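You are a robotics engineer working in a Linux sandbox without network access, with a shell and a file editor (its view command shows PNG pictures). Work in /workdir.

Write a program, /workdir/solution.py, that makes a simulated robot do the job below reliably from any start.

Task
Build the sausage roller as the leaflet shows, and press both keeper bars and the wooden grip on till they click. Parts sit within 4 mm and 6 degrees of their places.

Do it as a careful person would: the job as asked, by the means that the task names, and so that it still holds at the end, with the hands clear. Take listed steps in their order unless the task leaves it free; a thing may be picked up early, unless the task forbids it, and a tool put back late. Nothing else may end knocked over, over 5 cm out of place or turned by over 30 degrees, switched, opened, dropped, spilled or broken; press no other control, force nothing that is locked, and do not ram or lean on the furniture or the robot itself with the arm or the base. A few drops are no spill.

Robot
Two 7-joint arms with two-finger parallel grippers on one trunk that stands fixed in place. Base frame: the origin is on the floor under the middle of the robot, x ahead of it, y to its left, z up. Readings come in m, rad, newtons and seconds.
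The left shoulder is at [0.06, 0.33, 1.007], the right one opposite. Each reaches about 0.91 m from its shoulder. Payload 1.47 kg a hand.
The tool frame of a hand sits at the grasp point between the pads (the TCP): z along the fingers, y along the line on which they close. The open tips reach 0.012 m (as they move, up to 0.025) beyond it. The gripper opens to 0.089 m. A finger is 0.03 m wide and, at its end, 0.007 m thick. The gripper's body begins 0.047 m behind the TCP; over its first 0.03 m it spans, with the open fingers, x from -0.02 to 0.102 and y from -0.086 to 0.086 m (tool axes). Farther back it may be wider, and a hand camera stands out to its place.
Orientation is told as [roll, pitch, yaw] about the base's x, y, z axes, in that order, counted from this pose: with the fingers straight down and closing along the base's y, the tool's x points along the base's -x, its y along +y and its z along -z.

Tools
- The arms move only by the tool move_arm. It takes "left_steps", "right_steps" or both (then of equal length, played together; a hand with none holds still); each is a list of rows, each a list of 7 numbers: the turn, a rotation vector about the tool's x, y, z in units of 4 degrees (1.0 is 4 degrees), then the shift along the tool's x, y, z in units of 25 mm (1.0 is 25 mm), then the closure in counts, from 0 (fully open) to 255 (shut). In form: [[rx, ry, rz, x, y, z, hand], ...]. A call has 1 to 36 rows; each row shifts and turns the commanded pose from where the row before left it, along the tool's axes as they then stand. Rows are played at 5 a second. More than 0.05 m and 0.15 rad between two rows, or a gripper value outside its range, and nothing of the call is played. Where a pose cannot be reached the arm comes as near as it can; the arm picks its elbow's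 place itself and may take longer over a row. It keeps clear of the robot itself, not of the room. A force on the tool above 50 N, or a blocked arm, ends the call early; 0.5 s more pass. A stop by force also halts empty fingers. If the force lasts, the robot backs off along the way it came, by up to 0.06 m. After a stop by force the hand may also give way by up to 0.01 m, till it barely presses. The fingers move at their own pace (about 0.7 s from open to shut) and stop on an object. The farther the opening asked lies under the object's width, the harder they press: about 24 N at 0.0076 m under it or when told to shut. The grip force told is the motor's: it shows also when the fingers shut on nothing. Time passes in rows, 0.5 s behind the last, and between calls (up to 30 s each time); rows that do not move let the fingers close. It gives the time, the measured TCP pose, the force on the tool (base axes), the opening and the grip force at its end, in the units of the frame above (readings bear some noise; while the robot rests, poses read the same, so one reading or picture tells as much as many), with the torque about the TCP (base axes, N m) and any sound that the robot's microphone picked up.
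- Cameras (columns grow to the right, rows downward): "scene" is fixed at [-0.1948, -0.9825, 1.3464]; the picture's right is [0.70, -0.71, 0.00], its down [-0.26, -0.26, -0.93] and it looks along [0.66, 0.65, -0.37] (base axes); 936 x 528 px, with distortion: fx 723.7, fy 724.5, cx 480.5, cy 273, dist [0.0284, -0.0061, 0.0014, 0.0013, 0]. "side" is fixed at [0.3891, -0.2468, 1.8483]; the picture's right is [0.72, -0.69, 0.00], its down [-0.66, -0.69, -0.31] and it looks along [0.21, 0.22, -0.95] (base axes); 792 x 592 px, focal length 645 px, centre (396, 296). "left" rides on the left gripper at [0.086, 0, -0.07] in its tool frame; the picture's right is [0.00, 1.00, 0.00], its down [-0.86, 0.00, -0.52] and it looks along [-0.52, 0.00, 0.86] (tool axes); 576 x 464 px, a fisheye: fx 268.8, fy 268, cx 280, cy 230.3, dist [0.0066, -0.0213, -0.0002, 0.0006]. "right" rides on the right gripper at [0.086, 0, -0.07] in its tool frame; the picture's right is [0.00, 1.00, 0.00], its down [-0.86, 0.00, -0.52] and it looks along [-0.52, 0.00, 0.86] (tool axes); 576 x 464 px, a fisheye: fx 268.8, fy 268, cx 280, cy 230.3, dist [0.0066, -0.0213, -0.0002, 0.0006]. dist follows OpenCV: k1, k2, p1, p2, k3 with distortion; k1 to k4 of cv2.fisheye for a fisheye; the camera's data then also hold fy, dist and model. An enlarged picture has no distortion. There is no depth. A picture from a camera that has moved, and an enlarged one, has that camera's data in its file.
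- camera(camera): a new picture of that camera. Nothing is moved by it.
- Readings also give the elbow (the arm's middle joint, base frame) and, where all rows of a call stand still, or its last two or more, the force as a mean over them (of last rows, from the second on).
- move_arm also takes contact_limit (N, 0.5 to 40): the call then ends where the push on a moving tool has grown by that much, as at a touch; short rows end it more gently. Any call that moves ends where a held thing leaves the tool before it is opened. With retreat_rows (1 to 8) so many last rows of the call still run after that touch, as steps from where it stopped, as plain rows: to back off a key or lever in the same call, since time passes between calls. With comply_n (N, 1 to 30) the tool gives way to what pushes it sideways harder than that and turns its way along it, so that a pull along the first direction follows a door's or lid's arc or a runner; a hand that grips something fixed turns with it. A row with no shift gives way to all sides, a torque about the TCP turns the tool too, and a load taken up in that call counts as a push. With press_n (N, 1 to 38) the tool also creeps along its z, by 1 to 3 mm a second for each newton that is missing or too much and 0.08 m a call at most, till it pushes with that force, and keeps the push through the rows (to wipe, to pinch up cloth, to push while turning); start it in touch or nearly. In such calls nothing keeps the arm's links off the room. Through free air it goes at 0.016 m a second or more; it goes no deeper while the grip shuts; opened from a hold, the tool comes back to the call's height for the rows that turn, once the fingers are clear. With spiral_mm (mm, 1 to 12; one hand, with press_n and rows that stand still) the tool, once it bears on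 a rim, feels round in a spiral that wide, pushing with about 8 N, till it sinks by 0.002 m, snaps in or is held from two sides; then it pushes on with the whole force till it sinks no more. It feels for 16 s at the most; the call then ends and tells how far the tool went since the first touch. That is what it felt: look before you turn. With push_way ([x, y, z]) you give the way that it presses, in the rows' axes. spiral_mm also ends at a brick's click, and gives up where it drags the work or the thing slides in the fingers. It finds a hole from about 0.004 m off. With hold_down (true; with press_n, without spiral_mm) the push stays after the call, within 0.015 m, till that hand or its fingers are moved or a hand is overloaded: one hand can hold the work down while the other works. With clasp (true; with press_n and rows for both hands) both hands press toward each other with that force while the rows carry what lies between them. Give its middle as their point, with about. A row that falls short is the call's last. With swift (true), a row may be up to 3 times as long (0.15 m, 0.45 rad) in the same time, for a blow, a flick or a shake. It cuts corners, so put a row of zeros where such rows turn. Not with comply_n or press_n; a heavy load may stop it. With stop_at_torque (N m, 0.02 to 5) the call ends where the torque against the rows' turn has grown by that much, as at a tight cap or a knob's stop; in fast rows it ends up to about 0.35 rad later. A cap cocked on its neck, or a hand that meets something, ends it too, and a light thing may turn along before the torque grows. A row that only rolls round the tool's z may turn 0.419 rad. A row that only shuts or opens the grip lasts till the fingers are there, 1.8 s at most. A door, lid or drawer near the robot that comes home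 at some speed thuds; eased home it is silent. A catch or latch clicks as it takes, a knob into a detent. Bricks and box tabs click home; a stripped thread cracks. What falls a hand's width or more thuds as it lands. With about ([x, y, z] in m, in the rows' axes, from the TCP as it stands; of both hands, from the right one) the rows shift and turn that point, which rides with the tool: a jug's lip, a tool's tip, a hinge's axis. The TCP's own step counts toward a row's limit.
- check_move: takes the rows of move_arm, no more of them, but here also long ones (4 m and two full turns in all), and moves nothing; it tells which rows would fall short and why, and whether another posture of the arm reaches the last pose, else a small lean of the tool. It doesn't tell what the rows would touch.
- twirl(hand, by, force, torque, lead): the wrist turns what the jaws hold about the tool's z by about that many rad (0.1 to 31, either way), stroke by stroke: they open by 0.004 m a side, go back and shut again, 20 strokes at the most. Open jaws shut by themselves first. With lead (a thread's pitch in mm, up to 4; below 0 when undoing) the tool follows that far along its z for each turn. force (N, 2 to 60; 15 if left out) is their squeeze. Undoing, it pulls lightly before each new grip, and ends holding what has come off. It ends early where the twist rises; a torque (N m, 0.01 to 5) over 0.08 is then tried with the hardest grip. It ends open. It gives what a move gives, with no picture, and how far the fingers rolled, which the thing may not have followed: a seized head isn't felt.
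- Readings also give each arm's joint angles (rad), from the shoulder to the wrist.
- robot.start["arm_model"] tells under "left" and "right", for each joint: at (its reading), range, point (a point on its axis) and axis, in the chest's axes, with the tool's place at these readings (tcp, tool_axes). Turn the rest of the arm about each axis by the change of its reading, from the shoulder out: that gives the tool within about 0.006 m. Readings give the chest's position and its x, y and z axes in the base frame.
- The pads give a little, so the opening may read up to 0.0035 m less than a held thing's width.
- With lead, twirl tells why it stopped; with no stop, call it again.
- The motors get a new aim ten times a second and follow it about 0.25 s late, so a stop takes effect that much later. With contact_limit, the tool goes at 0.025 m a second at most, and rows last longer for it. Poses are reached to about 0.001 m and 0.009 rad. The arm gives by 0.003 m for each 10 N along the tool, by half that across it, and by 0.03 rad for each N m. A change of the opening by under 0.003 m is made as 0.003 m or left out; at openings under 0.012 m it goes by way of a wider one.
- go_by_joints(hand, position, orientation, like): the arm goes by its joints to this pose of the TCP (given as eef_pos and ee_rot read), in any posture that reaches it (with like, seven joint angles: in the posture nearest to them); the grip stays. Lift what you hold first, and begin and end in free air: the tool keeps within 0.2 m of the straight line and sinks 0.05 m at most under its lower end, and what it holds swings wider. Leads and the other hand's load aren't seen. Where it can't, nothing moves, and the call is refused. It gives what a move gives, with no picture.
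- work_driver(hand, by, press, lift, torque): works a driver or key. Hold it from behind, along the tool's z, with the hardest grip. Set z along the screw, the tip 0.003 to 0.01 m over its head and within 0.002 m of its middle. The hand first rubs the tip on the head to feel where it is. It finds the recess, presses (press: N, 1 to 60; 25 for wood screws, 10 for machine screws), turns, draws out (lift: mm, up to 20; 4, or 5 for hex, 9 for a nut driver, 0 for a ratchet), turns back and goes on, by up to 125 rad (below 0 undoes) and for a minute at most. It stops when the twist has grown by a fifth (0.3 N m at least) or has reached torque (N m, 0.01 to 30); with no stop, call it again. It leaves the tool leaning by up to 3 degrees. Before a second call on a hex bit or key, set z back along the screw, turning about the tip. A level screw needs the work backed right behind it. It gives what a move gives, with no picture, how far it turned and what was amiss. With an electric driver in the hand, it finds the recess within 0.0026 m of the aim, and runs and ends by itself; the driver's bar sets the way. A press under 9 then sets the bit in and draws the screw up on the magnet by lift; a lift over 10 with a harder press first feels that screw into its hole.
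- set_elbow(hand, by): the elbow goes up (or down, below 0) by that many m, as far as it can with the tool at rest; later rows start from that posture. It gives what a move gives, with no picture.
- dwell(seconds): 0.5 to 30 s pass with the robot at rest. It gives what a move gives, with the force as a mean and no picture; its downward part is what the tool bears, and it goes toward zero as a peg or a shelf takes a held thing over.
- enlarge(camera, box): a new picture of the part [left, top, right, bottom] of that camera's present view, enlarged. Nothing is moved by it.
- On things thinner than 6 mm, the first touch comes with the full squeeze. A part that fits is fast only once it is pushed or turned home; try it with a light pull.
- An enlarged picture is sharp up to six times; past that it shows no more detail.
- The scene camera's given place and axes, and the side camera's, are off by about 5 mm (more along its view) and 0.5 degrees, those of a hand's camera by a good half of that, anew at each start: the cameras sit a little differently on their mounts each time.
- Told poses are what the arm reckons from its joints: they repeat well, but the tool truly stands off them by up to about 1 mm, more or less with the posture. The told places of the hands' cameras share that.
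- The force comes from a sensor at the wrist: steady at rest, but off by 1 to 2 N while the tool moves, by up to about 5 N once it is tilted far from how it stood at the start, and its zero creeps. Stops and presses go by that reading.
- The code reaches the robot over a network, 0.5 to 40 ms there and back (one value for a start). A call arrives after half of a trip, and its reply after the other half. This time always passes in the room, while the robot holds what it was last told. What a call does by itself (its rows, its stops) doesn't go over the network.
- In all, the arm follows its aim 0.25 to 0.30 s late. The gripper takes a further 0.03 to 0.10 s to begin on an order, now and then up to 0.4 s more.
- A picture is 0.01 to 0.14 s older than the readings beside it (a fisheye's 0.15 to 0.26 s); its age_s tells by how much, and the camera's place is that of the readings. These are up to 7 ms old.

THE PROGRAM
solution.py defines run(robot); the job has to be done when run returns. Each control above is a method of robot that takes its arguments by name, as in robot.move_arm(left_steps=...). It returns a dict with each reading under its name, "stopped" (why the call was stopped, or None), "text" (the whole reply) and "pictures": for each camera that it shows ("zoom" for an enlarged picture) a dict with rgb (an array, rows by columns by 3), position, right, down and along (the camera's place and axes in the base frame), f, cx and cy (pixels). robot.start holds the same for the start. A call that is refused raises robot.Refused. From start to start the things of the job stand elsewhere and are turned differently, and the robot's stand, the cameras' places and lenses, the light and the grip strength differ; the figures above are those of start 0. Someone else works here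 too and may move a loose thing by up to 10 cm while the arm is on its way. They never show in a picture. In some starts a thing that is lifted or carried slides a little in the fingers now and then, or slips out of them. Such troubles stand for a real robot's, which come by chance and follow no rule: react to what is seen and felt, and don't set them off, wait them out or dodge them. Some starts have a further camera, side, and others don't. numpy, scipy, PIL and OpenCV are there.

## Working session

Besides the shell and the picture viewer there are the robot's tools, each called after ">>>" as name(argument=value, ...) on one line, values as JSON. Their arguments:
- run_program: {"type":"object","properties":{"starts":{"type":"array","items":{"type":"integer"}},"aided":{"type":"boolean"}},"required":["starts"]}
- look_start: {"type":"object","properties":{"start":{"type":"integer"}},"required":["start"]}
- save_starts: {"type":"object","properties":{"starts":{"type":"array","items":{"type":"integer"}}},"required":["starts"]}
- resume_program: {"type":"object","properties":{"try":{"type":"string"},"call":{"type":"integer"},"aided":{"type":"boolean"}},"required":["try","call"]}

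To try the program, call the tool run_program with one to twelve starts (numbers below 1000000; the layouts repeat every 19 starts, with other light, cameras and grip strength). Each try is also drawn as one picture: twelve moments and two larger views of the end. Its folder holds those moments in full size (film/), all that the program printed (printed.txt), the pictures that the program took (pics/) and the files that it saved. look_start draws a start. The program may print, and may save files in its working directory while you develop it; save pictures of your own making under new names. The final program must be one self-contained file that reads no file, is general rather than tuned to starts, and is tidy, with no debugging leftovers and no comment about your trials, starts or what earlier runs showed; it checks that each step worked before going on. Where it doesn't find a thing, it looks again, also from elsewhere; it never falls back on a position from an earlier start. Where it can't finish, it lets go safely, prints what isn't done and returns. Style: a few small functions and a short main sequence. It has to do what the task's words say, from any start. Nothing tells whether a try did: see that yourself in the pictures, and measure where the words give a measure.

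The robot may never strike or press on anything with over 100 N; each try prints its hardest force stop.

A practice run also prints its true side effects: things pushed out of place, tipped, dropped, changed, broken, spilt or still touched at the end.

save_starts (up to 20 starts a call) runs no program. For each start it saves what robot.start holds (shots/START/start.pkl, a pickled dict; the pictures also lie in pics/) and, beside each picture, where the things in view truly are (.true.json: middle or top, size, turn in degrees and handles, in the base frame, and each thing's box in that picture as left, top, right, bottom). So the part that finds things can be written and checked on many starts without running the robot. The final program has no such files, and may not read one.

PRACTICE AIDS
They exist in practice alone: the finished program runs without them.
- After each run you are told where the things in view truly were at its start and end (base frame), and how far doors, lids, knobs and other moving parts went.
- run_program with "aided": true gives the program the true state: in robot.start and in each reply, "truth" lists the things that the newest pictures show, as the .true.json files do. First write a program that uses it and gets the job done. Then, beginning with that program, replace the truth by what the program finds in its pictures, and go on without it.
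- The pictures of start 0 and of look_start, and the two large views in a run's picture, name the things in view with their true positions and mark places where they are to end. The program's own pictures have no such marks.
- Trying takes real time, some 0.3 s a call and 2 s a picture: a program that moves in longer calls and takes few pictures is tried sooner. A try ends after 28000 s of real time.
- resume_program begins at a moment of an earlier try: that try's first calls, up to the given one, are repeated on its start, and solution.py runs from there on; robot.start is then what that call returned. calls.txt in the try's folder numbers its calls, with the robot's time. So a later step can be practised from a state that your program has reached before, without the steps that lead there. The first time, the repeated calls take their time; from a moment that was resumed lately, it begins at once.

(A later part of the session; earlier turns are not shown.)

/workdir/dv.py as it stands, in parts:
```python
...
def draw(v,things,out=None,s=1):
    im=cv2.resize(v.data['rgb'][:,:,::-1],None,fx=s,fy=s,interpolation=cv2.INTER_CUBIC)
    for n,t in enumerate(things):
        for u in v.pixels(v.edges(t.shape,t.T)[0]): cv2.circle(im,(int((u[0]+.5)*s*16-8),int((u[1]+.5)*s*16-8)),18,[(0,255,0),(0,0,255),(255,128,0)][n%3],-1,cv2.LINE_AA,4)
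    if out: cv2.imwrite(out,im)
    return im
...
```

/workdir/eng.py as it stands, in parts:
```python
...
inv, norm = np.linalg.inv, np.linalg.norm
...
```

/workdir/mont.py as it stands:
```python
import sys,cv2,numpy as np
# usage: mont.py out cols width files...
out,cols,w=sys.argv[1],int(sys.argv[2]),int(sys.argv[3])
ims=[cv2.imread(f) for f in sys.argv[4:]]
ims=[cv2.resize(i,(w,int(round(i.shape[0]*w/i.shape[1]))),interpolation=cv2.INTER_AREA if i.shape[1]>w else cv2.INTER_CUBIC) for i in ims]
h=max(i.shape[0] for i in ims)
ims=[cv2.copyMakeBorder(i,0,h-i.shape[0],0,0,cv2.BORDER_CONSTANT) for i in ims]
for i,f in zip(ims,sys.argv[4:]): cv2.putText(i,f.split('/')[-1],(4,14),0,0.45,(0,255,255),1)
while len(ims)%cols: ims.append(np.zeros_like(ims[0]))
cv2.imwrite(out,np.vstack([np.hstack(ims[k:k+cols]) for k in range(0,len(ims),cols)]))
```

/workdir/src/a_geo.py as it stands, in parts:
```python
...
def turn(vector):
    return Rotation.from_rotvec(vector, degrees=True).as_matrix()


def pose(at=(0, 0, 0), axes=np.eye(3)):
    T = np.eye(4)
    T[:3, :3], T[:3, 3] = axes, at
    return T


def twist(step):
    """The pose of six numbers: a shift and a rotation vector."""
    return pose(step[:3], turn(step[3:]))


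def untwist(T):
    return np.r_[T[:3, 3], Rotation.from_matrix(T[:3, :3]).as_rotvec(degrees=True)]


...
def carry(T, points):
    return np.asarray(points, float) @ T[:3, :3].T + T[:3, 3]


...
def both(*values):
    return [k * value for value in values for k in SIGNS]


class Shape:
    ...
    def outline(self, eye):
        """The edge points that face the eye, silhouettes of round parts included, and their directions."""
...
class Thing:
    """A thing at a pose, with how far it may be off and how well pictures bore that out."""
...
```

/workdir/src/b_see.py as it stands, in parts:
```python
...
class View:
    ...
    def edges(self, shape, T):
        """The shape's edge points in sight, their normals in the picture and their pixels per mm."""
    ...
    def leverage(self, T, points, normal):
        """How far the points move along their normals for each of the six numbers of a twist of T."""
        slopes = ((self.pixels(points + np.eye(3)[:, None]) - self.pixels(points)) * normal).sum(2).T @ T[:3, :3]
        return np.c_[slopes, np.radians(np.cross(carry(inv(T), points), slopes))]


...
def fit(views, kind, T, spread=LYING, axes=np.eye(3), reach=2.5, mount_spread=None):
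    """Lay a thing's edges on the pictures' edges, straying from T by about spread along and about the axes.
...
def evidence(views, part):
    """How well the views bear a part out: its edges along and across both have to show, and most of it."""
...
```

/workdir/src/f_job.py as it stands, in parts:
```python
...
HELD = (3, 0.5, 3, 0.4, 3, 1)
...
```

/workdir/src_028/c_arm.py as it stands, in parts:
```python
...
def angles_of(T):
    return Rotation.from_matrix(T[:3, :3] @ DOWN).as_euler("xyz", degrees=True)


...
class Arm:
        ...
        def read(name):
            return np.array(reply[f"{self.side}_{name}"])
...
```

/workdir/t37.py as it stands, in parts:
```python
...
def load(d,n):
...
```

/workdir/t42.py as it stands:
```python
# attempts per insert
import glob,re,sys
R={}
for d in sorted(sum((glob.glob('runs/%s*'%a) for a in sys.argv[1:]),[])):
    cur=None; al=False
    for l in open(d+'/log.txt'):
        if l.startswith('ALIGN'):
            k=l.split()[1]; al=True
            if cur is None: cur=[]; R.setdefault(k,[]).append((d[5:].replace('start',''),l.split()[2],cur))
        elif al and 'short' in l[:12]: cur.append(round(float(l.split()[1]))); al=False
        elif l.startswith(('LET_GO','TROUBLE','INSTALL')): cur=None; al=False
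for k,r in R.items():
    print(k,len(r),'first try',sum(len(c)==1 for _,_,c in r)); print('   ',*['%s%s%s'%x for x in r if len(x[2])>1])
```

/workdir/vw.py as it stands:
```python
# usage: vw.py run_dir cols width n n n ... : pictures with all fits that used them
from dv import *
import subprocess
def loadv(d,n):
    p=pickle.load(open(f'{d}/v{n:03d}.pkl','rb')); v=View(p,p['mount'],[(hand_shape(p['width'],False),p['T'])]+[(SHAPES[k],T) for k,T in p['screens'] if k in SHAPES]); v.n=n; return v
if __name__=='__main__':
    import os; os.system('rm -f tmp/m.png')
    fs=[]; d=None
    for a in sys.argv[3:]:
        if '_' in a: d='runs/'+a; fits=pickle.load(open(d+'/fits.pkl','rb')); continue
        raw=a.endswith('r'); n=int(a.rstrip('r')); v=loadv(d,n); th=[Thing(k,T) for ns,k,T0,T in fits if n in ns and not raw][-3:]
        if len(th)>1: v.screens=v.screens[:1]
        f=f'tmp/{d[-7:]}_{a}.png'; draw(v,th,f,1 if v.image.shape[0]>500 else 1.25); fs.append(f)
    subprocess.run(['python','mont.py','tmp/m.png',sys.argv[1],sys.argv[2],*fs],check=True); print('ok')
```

View /workdir/runs/029_start71/film.png

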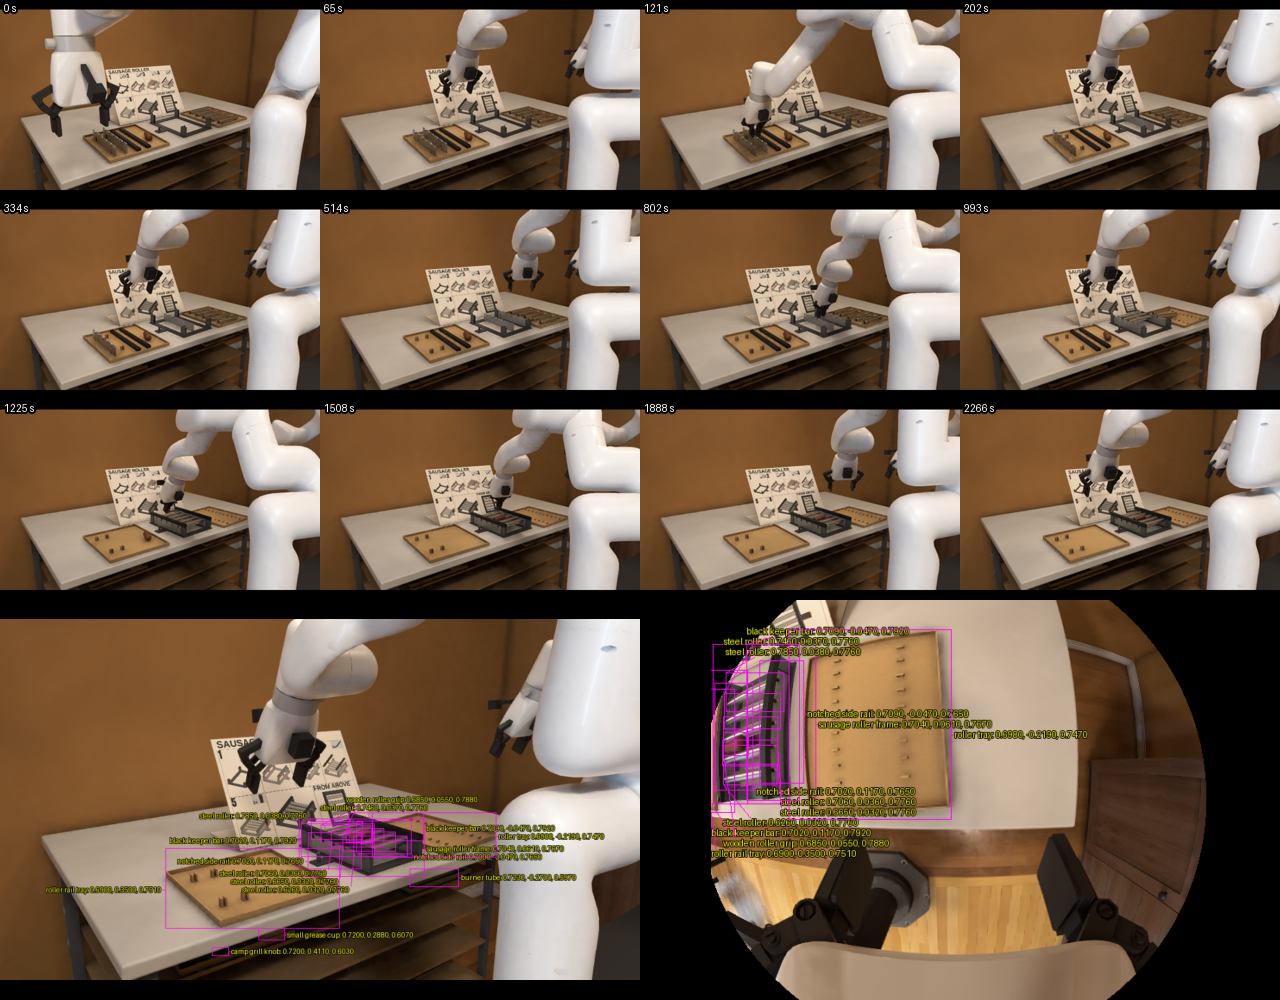

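```bash
cd /workdir; export OMP_NUM_THREADS=1; awk '/HAND_OVER #668/,/TROUBLE/' runs/029_start71/log.txt | cut -c1-130 | sed 's/ q[-0-9,]*//' | awk '/fit .* grip/{last=$0; next} /evidence/{e=$2; if(e>best){best=e; bl=last}; next} /fit .* frame/{print bl, "ev", best; best=0; next} {print}' | cut -c1-140 | sed 's/moved.*\]//' | head -75;  python - <<'EOF'
import pickle,os
last=None
for n in range(668,720):
    try: t=[(t['centre'],t['yaw'],t['tilt']) for t in pickle.load(open(f'runs/029_start71/v{n}.pkl','rb'))['truth'] if 'grip' in t['name']]
    except Exception as e: continue
    if t!=last: print(n,t)
    last=t
EOF
python t42.py 029 | tail -8
```

```text
HAND_OVER #668
  #669 t1267 l n4 (674.2,254.1,799.4|0.7,-3.1,157.5) w24.4 F[-1.2 -0.9 -0.4] conta8   
  #670 t1273 l n24 (640.2,28.0,848.2|-0.2,-45.2,-89.9) w24.4 F[-1.  -0.7  0. ]    
  #671 t1274 l n4 (640.3,28.5,847.5|0.2,-44.7,-89.7) w24.4 F[-0.9 -0.9 -0.1] conta8   
PICK grip(641.2,0.8,849.8|0.2,-44.4,-89.8) #673
  #674 t1279 r n21 (640.6,-26.6,926.0|-0.2,-15.5,90.6) w43.6 F[-0.3  1.3 -0.1]    
    locate [675, 676, 672, 673] grip (641.2,0.2,849.9|0.3,-44.6,-89.9) from (641.2,0.8,849.8|0.2,-44.4,-89.8) 0.77 
  #677 t1287 r n4 (640.9,-23.2,911.8|-0.1,-15.4,90.1) w43.6 F[-0.3  1.2 -0.2] conta8   
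  #678 t1290 r n14 (641.3,-15.7,882.7|-0.1,-15.4,90.1) w43.6 F[-0.2  1.1  0. ] conta5   
    short 0.0
  #679 t1292 r n2 (641.2,-15.7,882.9|-0.1,-15.4,90.1) w28.9 F[-0.3  0.9  0. ]    
LET_GO 36.400000000000006 #679
  #680 t1293 l n2 (640.4,28.4,847.4|0.2,-44.7,-90.2) w36.0 F[-1.1 -0.7  0.4]    
  #681 t1296 l n8 (640.4,60.0,879.3|0.2,-44.7,-90.2) w36.0 F[-0.9 -0.8  0.1]    
  #682 t1296 l n1 (639.9,60.0,889.8|0.1,-44.7,-90.1) w36.0 F[-1.  -0.9  0.3]    
  #683 t1302 l n25 (570.8,351.0,978.9|0.0,25.2,-179.7) w88.8 F[-1.  -0.8  0.3]    
  #684 t1303 r n4 (641.0,-14.7,908.1|-0.1,-15.4,90.1) w28.9 F[-0.5  1.3 -0.7] conta8   
  #685 t1309 r n25 (691.2,156.7,896.0|0.3,29.9,-142.4) w28.9 F[-0.4  1.1 -0.5]    
  #686 t1312 r n8 (691.6,157.1,849.8|0.3,29.9,-142.5) w28.9 F[-0.3  1.3 -0.5] conta8   
ALIGN grip #686
    fit [687, 688] grip (702.5,163.3,814.2|-20.4,-89.1,57.8)  0.79 ev 0.84
    astray 1.4 8.2
  #689 t1314 r n3 (691.0,157.6,841.8|-0.5,30.9,-142.6) w28.9 F[-0.3  1.3 -0.4] conta8   
    fit [690, 691] grip (702.0,165.9,807.5|112.8,-85.9,-78.4)  0.68 ev 0.73
    astray 3.9 1.5
  #692 t1315 r n4 (690.7,157.8,840.7|3.5,29.2,-137.5) w28.9 F[-0.5  1.3 -0.5] conta8   
    fit [693, 694] grip (702.2,165.1,806.0|144.0,-88.6,-107.4)  0.65 ev 0.70
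    astray 2.0 -0.3
  #695 t1317 r n3 (691.5,157.7,841.4|4.1,28.0,-136.4) w28.9 F[-0.3  1.3 -0.4] conta8   
    fit [696, 697] grip (705.4,167.4,813.1|156.6,-84.6,-120.4)  0.63 ev 0.69
    astray 7.6 7.1
  #698 t1319 r n4 (690.6,157.1,840.4|5.4,23.5,-134.6) w28.9 F[-0.1  1.9  4.5] conta8   
  #699 t1320 r n2 (690.6,157.1,840.4|5.4,23.5,-134.6) w28.9 F[-0.2  2.   4.4]    
  #700 t1321 r n4 (690.4,157.4,840.5|5.9,22.9,-133.9) w28.9 F[-1.9  1.3  9. ] conta8   
  #701 t1322 r n3 (690.5,157.1,840.3|5.9,23.0,-134.3) w28.9 F[-1.7  1.6 10.4] conta8   
  #702 t1323 r n2 (690.5,157.1,840.3|5.9,23.0,-134.3) w28.9 F[-1.7  1.7 10.4]    
  #703 t1324 r n4 (692.3,155.0,839.0|6.1,23.3,-134.4) w28.9 F[-0.7  0.7 12.9] conta8   
  #704 t1326 r n3 (692.2,154.1,838.7|6.1,23.1,-134.2) w28.9 F[-0.2 -0.5 14.3] conta8   
  #705 t1326 r n2 (692.2,154.1,838.7|6.0,23.1,-134.2) w28.9 F[-0.2 -0.5 14.3]    
  #706 t1328 r n4 (692.3,154.3,838.7|5.8,22.9,-134.6) w28.9 F[ 0.7 -2.6 16.5] conta8   
  #707 t1329 r n3 (692.0,155.1,838.6|5.9,23.1,-134.6) w28.9 F[ 0.8 -2.9 18.1] conta8   
  #708 t1330 r n2 (692.0,155.2,838.6|5.8,23.1,-134.6) w28.9 F[ 0.8 -2.8 18. ]    
  #709 t1331 r n4 (689.4,157.2,837.3|5.6,23.2,-134.6) w28.9 F[ 0.1 -2.  18.8] conta8   
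  #710 t1332 r n3 (688.9,158.2,836.7|5.5,23.1,-134.1) w28.9 F[-0.1 -1.  19. ] conta8   
  #711 t1334 r n3 (689.3,157.9,836.5|5.6,22.9,-134.3) w28.9 F[-0.5 -0.9 19.9] conta8   
  #712 t1337 r n13 (688.4,156.0,801.9|5.6,22.2,-134.5) w27.9 F[-0.4  1.2  0.7] conta6 stopped in row 13 (rig
    short -5.7
IS_SEATED grip #712
    fit [696, 697] grip (705.4,167.4,813.1|156.6,-84.6,-120.4)  0.63 ev 0
    astray 5.5 0.1
  #715 t1340 r n11 (688.5,156.4,841.8|5.6,22.3,-134.4) w27.9 F[-0.1  1.5 -0.5]    
ALIGN grip #715
    fit [716, 717] grip (706.1,167.7,799.7|122.9,-86.8,-84.9)  0.50 ev 0.53
    astray 7.1 -9.7
  #718 t1346 r n4 (684.0,153.2,851.7|6.6,21.4,-134.1) w27.9 F[-0.1  1.5 -0.5] conta8   
TROUBLE the held grip is not seen
672 [([0.64, 0.002, 0.849], 113.0, 45)]
687 [([0.7, 0.164, 0.813], -126.0, 0)]
690 [([0.699, 0.165, 0.805], -126.0, 1)]
693 [([0.699, 0.164, 0.804], -123.0, 3)]
696 [([0.699, 0.163, 0.805], -122.0, 4)]
713 [([0.691, 0.16, 0.801], -127.0, 10)]
716 [([0.691, 0.16, 0.841], -127.0, 10)]
719 [([0.687, 0.157, 0.851], -127.0, 10)]
rail 6 first try 6
   
roller 15 first try 15
   
bar 6 first try 4
    029_62#463[9, 9] 029_71#595[9, 11, 11]
grip 3 first try 3
   
```

```bash
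cd /workdir; export OMP_NUM_THREADS=1; cat > t68.py <<'EOF'
from vw import *
d='runs/029_start71'; fits=pickle.load(open(d+'/fits.pkl','rb'))
ims=[]
for n in (688,691,694,697):
    v=loadv(d,n); T=[T for ns,k,T0,T in fits if n in ns and k=='grip'][-1]
    a=draw(v,[],None,1.6); b=draw(v,[Thing('grip',T)],None,1.6)
    ims.append(np.vstack([a[200:700,230:690],b[200:700,230:690]]))
im=np.hstack(ims); im=np.uint8(255*(im/255)**0.7)
cv2.imwrite('tmp/m.png',im)
EOF
python t68.py; awk '/ENTER_BAR.*#595/,/PRESS_HOME/' runs/029_start71/log.txt | grep -E "^  #|short|astray|ENTER|ALIGN" | cut -c1-110 | sed 's/ q[-0-9,]*//' | head -60
```

```text
ENTER_BAR #595
ALIGN bar #595
    astray 4.3 9.6
  #599 t1178 l n3 (694.2,112.2,836.2|0.2,25.1,-177.5) w14.0 F[-0.8 -0.7 -1. ] conta8  
  #600 t1179 l n3 (693.6,112.3,836.9|-0.6,25.0,-177.8) w14.0 F[-0.9 -0.8 -0.7] conta8 
  #601 t1180 l n3 (693.6,112.4,836.7|0.2,25.1,-178.0) w14.0 F[-1.  -0.7 -1. ] conta8  
    astray 1.1 1.3
  #605 t1182 l n3 (694.0,112.2,837.6|-0.1,24.2,-177.8) w14.0 F[-0.9 -1.2 -1.3] conta8  
  #606 t1184 l n9 (694.1,112.2,828.0|-0.1,24.4,-177.9) w14.0 F[-0.8 -0.9 -0.3] conta6 s
    short 9.0
    astray 4.5 9.8
  #610 t1186 l n3 (693.3,116.9,831.5|-0.1,24.2,-177.8) w14.0 F[-0.7 -0.8 -0.9] conta8 
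  #611 t1187 l n7 (693.6,116.4,826.2|-0.1,24.2,-177.7) w14.0 F[-1.5 -0.6 -0.7] conta6 
    short 7.4
  #612 t1189 l n7 (693.8,117.1,842.9|-0.1,24.3,-177.8) w14.0 F[-0.8 -0.8 -1. ]    
ENTER_BAR #612
ALIGN bar #612
    astray 5.0 9.8
  #616 t1191 l n4 (694.8,113.2,834.7|0.2,24.5,-177.7) w14.0 F[-0.8 -0.9 -1. ] conta8   
  #617 t1192 l n3 (694.1,112.0,834.1|-0.2,24.8,-177.9) w14.0 F[-0.8 -0.7 -0.9] conta8 
  #618 t1193 l n3 (694.8,111.9,833.6|-0.2,24.8,-177.9) w14.0 F[-1.2 -0.6 -1. ] conta8  
    astray 1.4 -0.9
  #622 t1195 l n3 (694.0,112.4,835.3|-0.2,24.8,-177.9) w14.0 F[-0.9 -1.2 -1. ] conta8 
  #623 t1196 l n9 (694.2,113.0,827.5|0.1,25.0,-177.6) w14.0 F[-2.8 -0.6  3. ] conta6 s
    short 10.9
    astray 3.6 11.8
  #627 t1198 l n3 (692.9,116.2,831.6|0.2,24.7,-177.1) w14.0 F[-0.8 -1.1 -1.1] conta8  
  #628 t1200 l n3 (693.0,116.3,831.9|0.1,24.7,-177.1) w14.0 F[-0.8 -0.8 -1. ] conta8  
  #629 t1201 l n3 (693.5,116.0,831.6|0.5,25.1,-177.4) w14.0 F[-0.7 -1.  -1.1] conta8  
  #630 t1202 l n7 (693.4,116.1,827.0|0.5,25.1,-177.4) w14.0 F[-0.9 -0.9 -0.9] conta6 s
    short 8.4
  #631 t1204 l n7 (693.6,116.1,842.5|0.5,25.1,-177.4) w14.0 F[-0.8 -0.9 -1. ]    
ENTER_BAR #631
ALIGN bar #631
    astray 4.1 7.6
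  #635 t1206 l n3 (692.7,112.3,834.8|-0.3,25.0,-177.8) w14.0 F[-1.1 -0.7 -0.9] conta8 
  #636 t1207 l n3 (693.5,112.1,835.1|0.0,25.2,-177.4) w14.0 F[-1.  -0.7 -1. ] conta8  
    astray 1.2 0.1
  #640 t1209 l n3 (692.2,112.3,835.4|-0.1,25.2,-177.4) w14.0 F[-1.  -0.7 -0.9] conta8 
  #641 t1210 l n9 (693.0,112.1,827.7|0.0,25.4,-177.3) w14.0 F[-1.7 -0.6  2.4] conta6 s
    short 10.7
    astray 4.5 11.5
  #645 t1212 l n3 (690.8,116.5,831.6|0.0,25.3,-177.3) w14.0 F[-0.8 -0.8 -1.2] conta8  
  #646 t1214 l n3 (690.9,116.5,831.7|0.0,25.3,-177.3) w14.0 F[-0.9 -0.8 -1.1] conta8  
  #647 t1215 l n3 (691.9,116.4,831.7|0.0,25.3,-177.8) w14.0 F[-1.1 -0.9 -0.9] conta8  
  #648 t1216 l n3 (691.9,116.5,831.8|0.0,25.3,-177.8) w14.0 F[-1.  -1.  -0.8] conta8  
  #649 t1218 l n7 (692.3,116.6,820.0|0.2,25.3,-177.6) w14.0 F[-0.8 -1.2  0.3] conta6 s
    short 1.2
    astray 0.6 1.9
  #653 t1219 l n2 (692.3,116.6,820.0|0.2,25.3,-177.6) w21.2 F[-1.  -1.   0.1]    
  #654 t1221 l n8 (672.5,115.9,860.8|0.2,25.3,-177.6) w21.2 F[-0.8 -0.8  0.2]    
    astray 0.3 1.5
```

View /workdir/tmp/m.png

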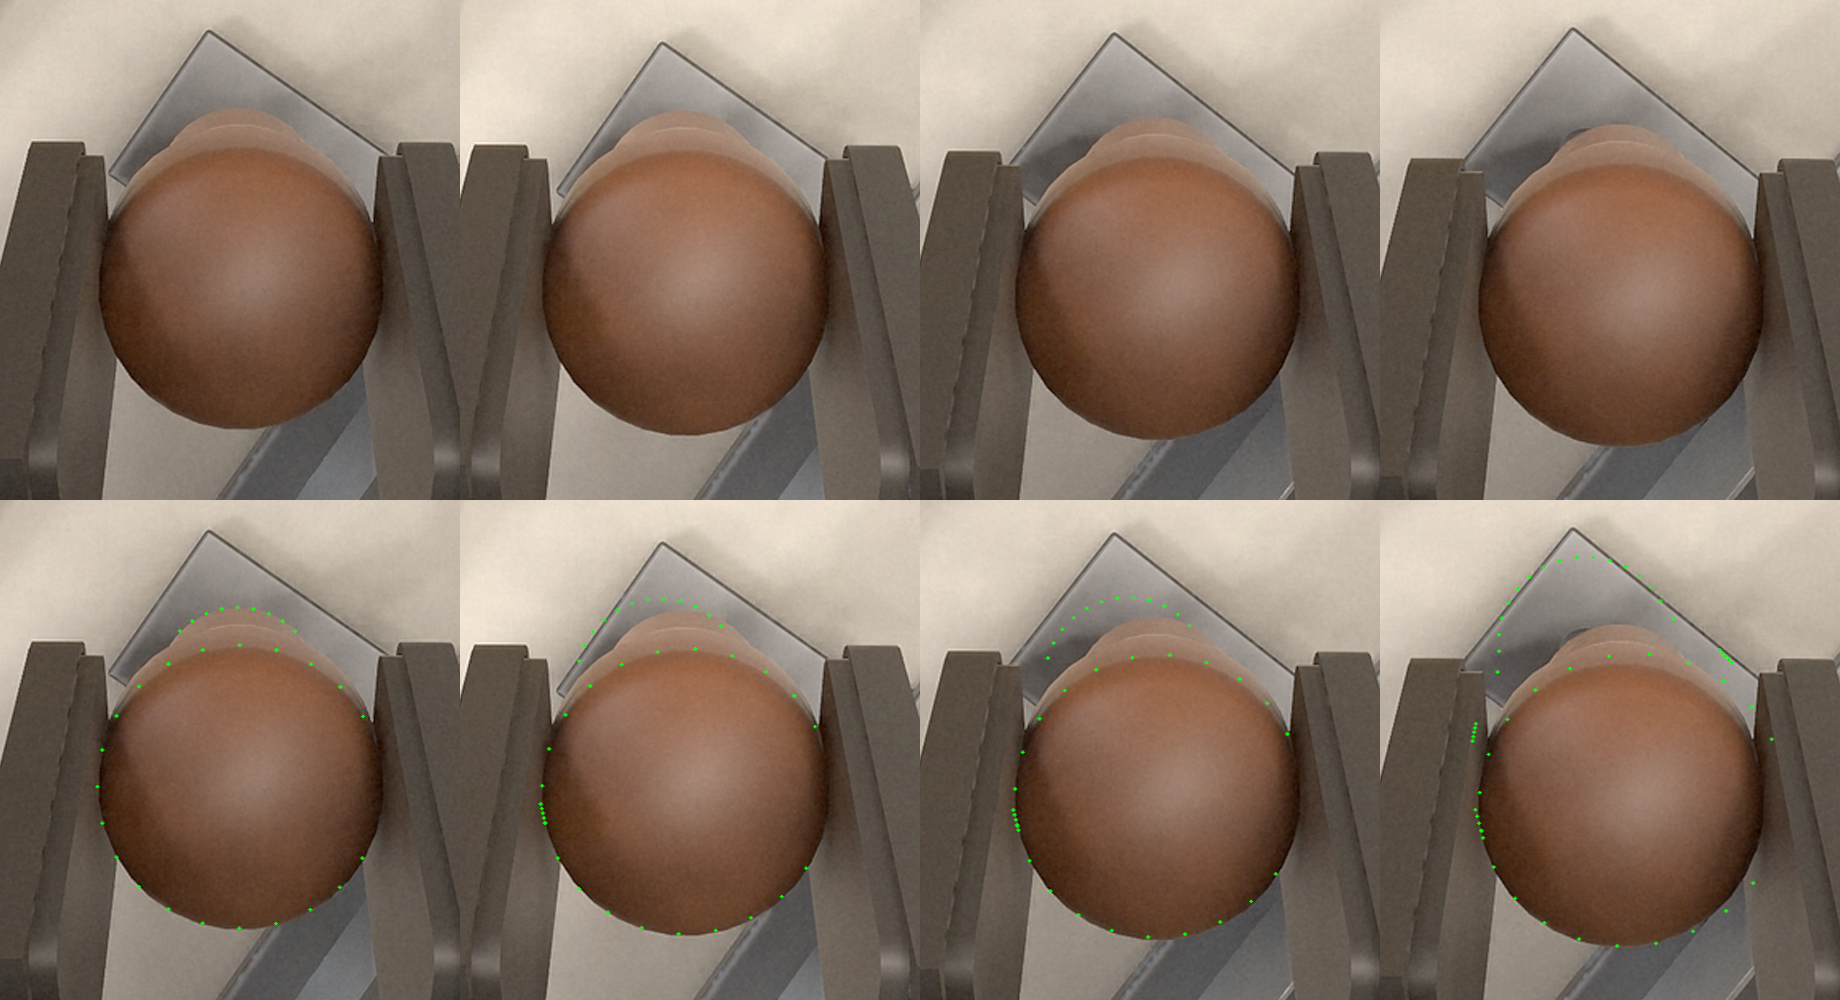

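```bash
cd /workdir; export OMP_NUM_THREADS=1; cat > t69.py <<'EOF'
from vw import *
import re,os
for d in sorted(glob.glob('runs/02[89]_start*')):
    L=open(d+'/log.txt').read(); fits=pickle.load(open(d+'/fits.pkl','rb'))
    for m in list(re.finditer(r'ALIGN grip #(\d+)',L))[:1]:
        n0=int(m[1]); seq=[]
        for ns,k,T0,T in fits:
            if k=='grip' and len(ns)==2 and n0<ns[0]<n0+13 and ns not in [s[0] for s in seq]: seq.append((ns,T0))
        out=[]
        for mode in ('wide','tight'):
            held=grasp=None; s=''
            for ns,T0 in seq:
                vs=[loadv(d,n) for n in ns]; A=vs[0].data['T']
                if held is None: held=grasp=inv(A)@T0
                if vs[0].data['width']>31: break
                h=twist(untwist(held @ inv(grasp)) * [1, 0, 1, 0, 1, 0]) @ grasp
                sp=HELD if mode=='wide' else np.multiply(HELD,0.3)
                p=fit(vs,'grip',fit(vs,'grip',A@h,sp,A[:3,:3]).T,sp,A[:3,:3]); held=inv(A)@p.T
                tr=[t for t in vs[0].data['truth'] if 'grip' in t['name']][0]
                s+=' | z%+4.1f t%4.1f/%d ev%.2f'%(p.T[2,3]-1000*tr['centre'][2],np.degrees(np.arccos(p.T[2,0])),tr['tilt'],evidence(vs,p))
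            print(d[5:],'%5s'%mode,'lean%3.0f'%angles_of(A)[1],s)
EOF
python t69.py; python - <<'EOF'
import pickle,os
last=None
for n in range(90,420):
    try: t=[(t['centre'],t['yaw'],t['tilt']) for t in pickle.load(open(f'runs/029_start61/v{n:03d}.pkl','rb'))['truth'] if 'side rail' in t['name'] and t['centre'][1]>0 and t['centre'][1]<.37]
    except Exception as e: continue
    if t and t!=last: print(n,t); last=t
EOF
awk '/DRAG .*#332/,/WITHDRAW/' runs/029_start61/log.txt | cut -c1-170 | sed 's/ q[-0-9,]*//'
```

```text
028_start57  wide lean  0  | z-0.1 t 0.5/1 ev0.80 | z+0.1 t 0.0/2 ev0.78 | z-0.1 t 1.3/0 ev0.86
028_start57 tight lean  0  | z-0.1 t 0.5/1 ev0.80 | z+0.2 t 0.1/2 ev0.78 | z-0.1 t 1.3/0 ev0.86
028_start60  wide lean 20  | z+0.9 t 0.6/2 ev0.84 | z+1.0 t 0.1/1 ev0.86 | z+1.5 t 0.2/1 ev0.90
028_start60 tight lean 20  | z+2.3 t 0.4/2 ev0.80 | z+1.1 t 0.1/1 ev0.86 | z+1.4 t 0.2/1 ev0.90
028_start62  wide lean 39  | z+1.3 t 9.7/10 ev0.63 | z+2.8 t 7.5/18 ev0.44 | z+0.1 t11.0/26 ev0.58
028_start62 tight lean 39  | z+7.6 t 0.9/10 ev0.20 | z+5.6 t 9.3/18 ev0.43 | z+4.6 t 9.9/26 ev0.45
028_start63  wide lean -0  | z-0.5 t 0.7/2 ev0.72 | z+0.2 t 0.0/1 ev0.74 | z-0.8 t 1.1/0 ev0.72
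028_start63 tight lean -0  | z-0.4 t 0.4/2 ev0.72 | z+0.2 t 0.0/1 ev0.74 | z-0.8 t 1.1/0 ev0.72
028_start64  wide lean 24  | z+0.8 t 3.7/3 ev0.84 | z+0.8 t 0.2/1 ev0.88 | z+0.9 t 0.1/1 ev0.89
028_start64 tight lean 24  | z+0.8 t 3.7/3 ev0.85 | z+0.8 t 0.2/1 ev0.88 | z+0.5 t 0.2/1 ev0.90
028_start65  wide lean 10  | z-0.1 t 0.3/1 ev0.78 | z-0.6 t 0.4/1 ev0.79 | z-0.3 t 0.5/0 ev0.76
028_start65 tight lean 10  | z-0.5 t 0.5/1 ev0.79 | z-1.1 t 0.5/1 ev0.77 | z-0.7 t 0.4/0 ev0.77
028_start66  wide lean -1  | z+0.0 t 0.7/2 ev0.70 | z-0.1 t 0.4/1 ev0.71 | z-0.4 t 1.5/1 ev0.70
028_start66 tight lean -1  | z+0.1 t 0.7/2 ev0.70 | z-0.1 t 0.4/1 ev0.71 | z-0.4 t 1.5/1 ev0.70
028_start69  wide lean -0  | z-0.8 t 0.6/2 ev0.71 | z-0.4 t 0.1/1 ev0.72 | z-0.7 t 0.5/0 ev0.69
028_start69 tight lean -0  | z-0.7 t 0.5/2 ev0.71 | z-0.4 t 0.1/1 ev0.72 | z-0.7 t 0.5/0 ev0.68
028_start70  wide lean 19  | z+0.0 t 2.2/3 ev0.82 | z+0.3 t 0.1/1 ev0.86 | z+0.5 t 0.2/1 ev0.83
028_start70 tight lean 19  | z+4.4 t 3.7/3 ev0.48 | z+0.7 t 0.2/1 ev0.87 | z+0.5 t 0.2/1 ev0.82
028_start71  wide lean 37  | z+1.3 t 3.9/7 ev0.84 | z+1.7 t 1.8/4 ev0.90 | z+1.3 t 1.3/4 ev0.88 | z+0.9 t 1.6/4 ev0.88
028_start71 tight lean 37  | z+1.9 t 3.6/7 ev0.82 | z+2.2 t 1.0/4 ev0.73 | z+1.8 t 1.5/4 ev0.80 | z+2.3 t 5.1/4 ev0.73
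028_start74  wide lean -1  | z+0.1 t 0.4/1 ev0.74 | z-0.5 t 0.3/1 ev0.73 | z-0.5 t 0.3/1 ev0.70
028_start74 tight lean -1  | z+0.1 t 0.4/1 ev0.74 | z-0.6 t 0.3/1 ev0.74 | z-0.4 t 0.6/1 ev0.70
029_start61  wide lean  0  | z+0.1 t 0.8/1 ev0.75 | z+0.4 t 0.5/2 ev0.75 | z-0.3 t 1.0/0 ev0.72
029_start61 tight lean  0  | z-0.3 t 0.0/1 ev0.77 | z+0.3 t 0.5/2 ev0.76 | z-0.3 t 0.7/0 ev0.73
029_start62  wide lean 29  | z+2.2 t 3.7/4 ev0.83 | z+2.0 t 0.4/1 ev0.85 | z+1.8 t 0.3/1 ev0.87
029_start62 tight lean 29  | z+5.3 t 4.9/4 ev0.69 | z+6.6 t 6.2/1 ev0.75 | z+6.5 t 7.0/1 ev0.72
029_start71  wide lean 28  | z+3.5 t 6.1/0 ev0.64 | z+2.4 t 4.1/1 ev0.74 | z+5.6 t 5.7/3 ev0.68 | z+6.6 t 7.4/4 ev0.67
029_start71 tight lean 28  | z+1.5 t 2.5/0 ev0.69 | z+2.2 t 3.9/1 ev0.72 | z+1.3 t 3.8/3 ev0.71 | z+0.8 t 4.5/4 ev0.73
90 [([0.667, 0.124, 0.76], -2.0, 0)]
103 [([0.67, 0.064, 0.786], -3.0, 11)]
160 [([0.674, 0.061, 0.779], 3.0, 27)]
DRAG rail(671.7,264.7,767.3|139.9,2.6,177.4) #332
  #333 t1020 l n10 (676.5,264.6,829.5|-0.3,20.0,180.0) w0.0 F[1.4 0.3 0. ]    
  #334 t1024 l n16 (676.7,265.0,793.2|0.2,19.8,-179.8) w0.0 F[1.2 0.5 0. ] conta3   
    short 0.1
  #335 t1028 l n18 (678.8,289.9,774.6|0.3,20.0,-179.9) w0.0 F[ 0.1 -1.9  4.8] press5 push_[-0.33819667724779123, -0.0028232221229819074, 0.941071217
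  #336 t1031 l n11 (678.0,292.5,816.3|0.3,20.0,-179.9) w0.0 F[1.6 0.5 0. ]    
WITHDRAW #336
```

```bash
cd /workdir; export OMP_NUM_THREADS=1; cat > t69.py <<'EOF'
from vw import *
import re,os
def fh(vs,A,held,grasp,tight):
    held=twist(untwist(held @ inv(grasp)) * [1, 0, 1, 0, 1, 0]) @ grasp
    best=Thing('grip',A@held,score=0); n=0
    if tight:
        best=fit(vs,'grip',A@held,np.multiply(HELD,0.15),A[:3,:3],reach=1.5); best.score=evidence(vs,best)
    for sink, tilt, slid in product((0, 8), (0, *both(8, 16)), (0, *both(5, 10))):
        if best.score>0.8: break
        start = A @ pose((sink + 15) * Z, turn(tilt * Y)) @ pose(-15 * Z) @ held @ pose(slid * X)
        part = fit(vs, 'grip', fit(vs, 'grip', start, HELD, A[:3, :3]).T, HELD, A[:3, :3]); n+=1
        part.score = evidence(vs, part)
        best = part if part.score > best.score + 0.02 else best
    return best,n
for d in sorted(glob.glob('runs/02[89]_start*')):
    L=open(d+'/log.txt').read(); fits=pickle.load(open(d+'/fits.pkl','rb'))
    for m in list(re.finditer(r'ALIGN grip #(\d+)',L))[:1]:
        n0=int(m[1]); seq=[]
        for ns,k,T0,T in fits:
            if k=='grip' and len(ns)==2 and n0<ns[0]<n0+13 and ns not in [s[0] for s in seq]: seq.append((ns,T0))
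        for mode in (0,1):
            held=grasp=None; s=''; t0=time.time()
            for ns,T0 in seq:
                vs=[loadv(d,n) for n in ns]; A=vs[0].data['T']
                if held is None: held=grasp=inv(A)@T0
                if vs[0].data['width']>31: break
                p,n=fh(vs,A,held,grasp,mode); held=inv(A)@p.T
                tr=[t for t in vs[0].data['truth'] if 'grip' in t['name']][0]
                s+=' | z%+4.1f t%4.1f/%d ev%.2f n%d'%(p.T[2,3]-1000*tr['centre'][2],np.degrees(np.arccos(p.T[2,0])),tr['tilt'],p.score,n)
            print(d[5:],mode,'lean%3.0f'%angles_of(A)[1],s,'%.0fs'%(time.time()-t0),flush=True)
EOF
python t69.py; grep -E "locate .* rail \(66[0-9.]*,26" runs/029_start61/log.txt | cut -c1-150
```

```text
028_start57 0 lean  0  | z-0.1 t 0.5/1 ev0.80 n1 | z+0.1 t 0.0/2 ev0.78 n50 | z-0.1 t 1.3/0 ev0.86 n1 9s
028_start57 1 lean  0  | z-0.2 t 0.6/1 ev0.81 n11 | z-0.0 t 0.3/2 ev0.78 n50 | z-0.1 t 1.2/0 ev0.85 n0 10s
028_start60 0 lean 20  | z+0.9 t 0.6/2 ev0.84 n1 | z+1.0 t 0.1/1 ev0.86 n1 | z+1.5 t 0.2/1 ev0.90 n1 0s
028_start60 1 lean 20  | z+0.9 t 0.6/2 ev0.83 n1 | z+1.0 t 0.1/1 ev0.86 n1 | z+0.8 t 0.5/1 ev0.82 n0 1s
028_start62 0 lean 39  | z+1.3 t 9.7/10 ev0.63 n50 | z+0.8 t 9.2/18 ev0.64 n50 | z-1.1 t 0.4/26 ev0.67 n50 15s
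028_start62 1 lean 39  | z+1.3 t 9.7/10 ev0.63 n50 | z+0.9 t 9.3/18 ev0.64 n50 | z-1.1 t 0.3/26 ev0.66 n50 15s
028_start63 0 lean -0  | z-0.5 t 0.7/2 ev0.72 n50 | z+0.2 t 0.0/1 ev0.74 n50 | z-0.8 t 1.1/0 ev0.72 n50 24s
028_start63 1 lean -0  | z-0.8 t 1.1/2 ev0.73 n50 | z+0.2 t 0.1/1 ev0.74 n50 | z-0.6 t 1.2/0 ev0.72 n50 25s
028_start64 0 lean 24  | z+0.8 t 3.7/3 ev0.84 n1 | z+0.8 t 0.2/1 ev0.88 n1 | z+0.9 t 0.1/1 ev0.89 n1 1s
028_start64 1 lean 24  | z+0.8 t 3.7/3 ev0.84 n1 | z+0.8 t 0.2/1 ev0.88 n1 | z+0.9 t 0.1/1 ev0.89 n1 1s
028_start65 0 lean 10  | z-0.1 t 0.3/1 ev0.78 n50 | z-0.6 t 0.4/1 ev0.79 n50 | z-0.4 t 0.4/0 ev0.79 n50 24s
028_start65 1 lean 10  | z-0.2 t 0.4/1 ev0.78 n50 | z-0.7 t 0.4/1 ev0.79 n50 | z-0.4 t 0.4/0 ev0.80 n50 24s
028_start66 0 lean -1  | z+0.0 t 0.7/2 ev0.70 n50 | z-0.1 t 0.4/1 ev0.71 n50 | z-0.4 t 1.5/1 ev0.70 n50 22s
028_start66 1 lean -1  | z+0.2 t 0.5/2 ev0.70 n50 | z-0.0 t 0.3/1 ev0.71 n50 | z-0.4 t 1.3/1 ev0.70 n50 25s
028_start69 0 lean -0  | z-0.8 t 0.6/2 ev0.71 n50 | z-0.4 t 0.1/1 ev0.72 n50 | z-0.7 t 0.5/0 ev0.69 n50 25s
028_start69 1 lean -0  | z-0.8 t 0.6/2 ev0.71 n50 | z-0.4 t 0.3/1 ev0.71 n50 | z-0.6 t 0.9/0 ev0.69 n50 26s
028_start70 0 lean 19  | z+0.0 t 2.2/3 ev0.82 n1 | z+0.3 t 0.1/1 ev0.86 n1 | z+0.5 t 0.2/1 ev0.83 n1 0s
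028_start70 1 lean 19  | z-0.1 t 2.2/3 ev0.82 n1 | z+0.3 t 0.1/1 ev0.86 n1 | z+0.5 t 0.2/1 ev0.83 n1 1s
028_start71 0 lean 37  | z+1.3 t 3.9/7 ev0.84 n1 | z+1.7 t 1.8/4 ev0.90 n1 | z+1.3 t 1.3/4 ev0.88 n1 | z+0.9 t 1.6/4 ev0.88 n1 0s
028_start71 1 lean 37  | z+1.3 t 3.9/7 ev0.84 n1 | z+1.7 t 1.8/4 ev0.90 n1 | z+1.3 t 1.3/4 ev0.88 n1 | z+0.9 t 1.6/4 ev0.87 n1 1s
028_start74 0 lean -1  | z+0.1 t 0.4/1 ev0.74 n50 | z-0.5 t 0.3/1 ev0.73 n50 | z-0.5 t 0.3/1 ev0.70 n50 22s
028_start74 1 lean -1  | z+0.3 t 0.2/1 ev0.73 n50 | z-0.4 t 0.4/1 ev0.73 n50 | z-0.4 t 0.5/1 ev0.70 n50 34s
029_start61 0 lean  0  | z+0.1 t 0.8/1 ev0.75 n50 | z+0.4 t 0.5/2 ev0.75 n50 | z-0.4 t 0.7/0 ev0.74 n50 23s
029_start61 1 lean  0  | z-0.5 t 0.1/1 ev0.76 n50 | z+0.1 t 0.8/2 ev0.75 n50 | z-0.3 t 0.8/0 ev0.73 n50 23s
029_start62 0 lean 29  | z+2.2 t 3.7/4 ev0.83 n1 | z+2.0 t 0.4/1 ev0.85 n1 | z+1.8 t 0.3/1 ev0.87 n1 0s
029_start62 1 lean 29  | z+2.2 t 3.7/4 ev0.83 n1 | z+2.0 t 0.4/1 ev0.85 n1 | z+1.7 t 0.4/1 ev0.87 n2 1s
029_start71 0 lean 28  | z+1.2 t 0.9/0 ev0.84 n2 | z+1.9 t 0.8/1 ev0.81 n3 | z+1.3 t 3.2/3 ev0.84 n2 | z+1.0 t 4.2/4 ev0.80 n1 1s
029_start71 1 lean 28  | z+1.2 t 0.9/0 ev0.84 n2 | z+2.0 t 0.5/1 ev0.83 n11 | z+1.4 t 3.4/3 ev0.85 n2 | z+1.1 t 4.4/4 ev0.82 n1 2s
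    locate [147] rail (664.6,262.5,770.5|139.9,3.5,176.7) from (678.0,252.5,771.1|94.5,2.1,1.2) 0.92 P
```

```bash
cd /workdir; export OMP_NUM_THREADS=1; cat > t70.py <<'EOF'
from vw import *
d='runs/029_start61'; fits=pickle.load(open(d+'/fits.pkl','rb')); ims=[]
for ns,k,T0,T in fits:
    if k=='rail' and len(ns)==1 and abs(T[1,3]-263)<6 and abs(T[2,3]-769)<6:
        v=loadv(d,ns[0]); p=Thing(k,T); pts,nrm,sc=v.edges(p.shape,T)
        whole=len(p.shape.outline(carry(inv(T), v.T[:3, 3]))[0])
        print(ns,evidence([v],p),len(pts),whole,(abs(v.leverage(T,pts,nrm)[:,0])>0.5*sc).sum(),[k for k,_ in v.data['screens']])
        ims.append(draw(v,[p],None,1.4))
cv2.imwrite('tmp/m.png',np.hstack(ims[:2]))
EOF
python t70.py; awk '/SURVEY #9[0-9]/,/^LOOSE/' runs/029_start61/log.txt | grep -E "SCAN|detect . *[0-9]* rail|locate .* rail|LOOSE" | cut -c1-200 | head -40
```

```text
[147] 0.9186621984881691 82 106 0 ['frame', 'rail', 'roller', 'roller', 'roller', 'roller', 'grip', 'bar', 'roller', 'bar']
[330] 0.9014537691419529 82 106 0 ['frame', 'rail', 'roller', 'roller', 'roller', 'grip', 'roller', 'roller', 'bar', 'bar']
```

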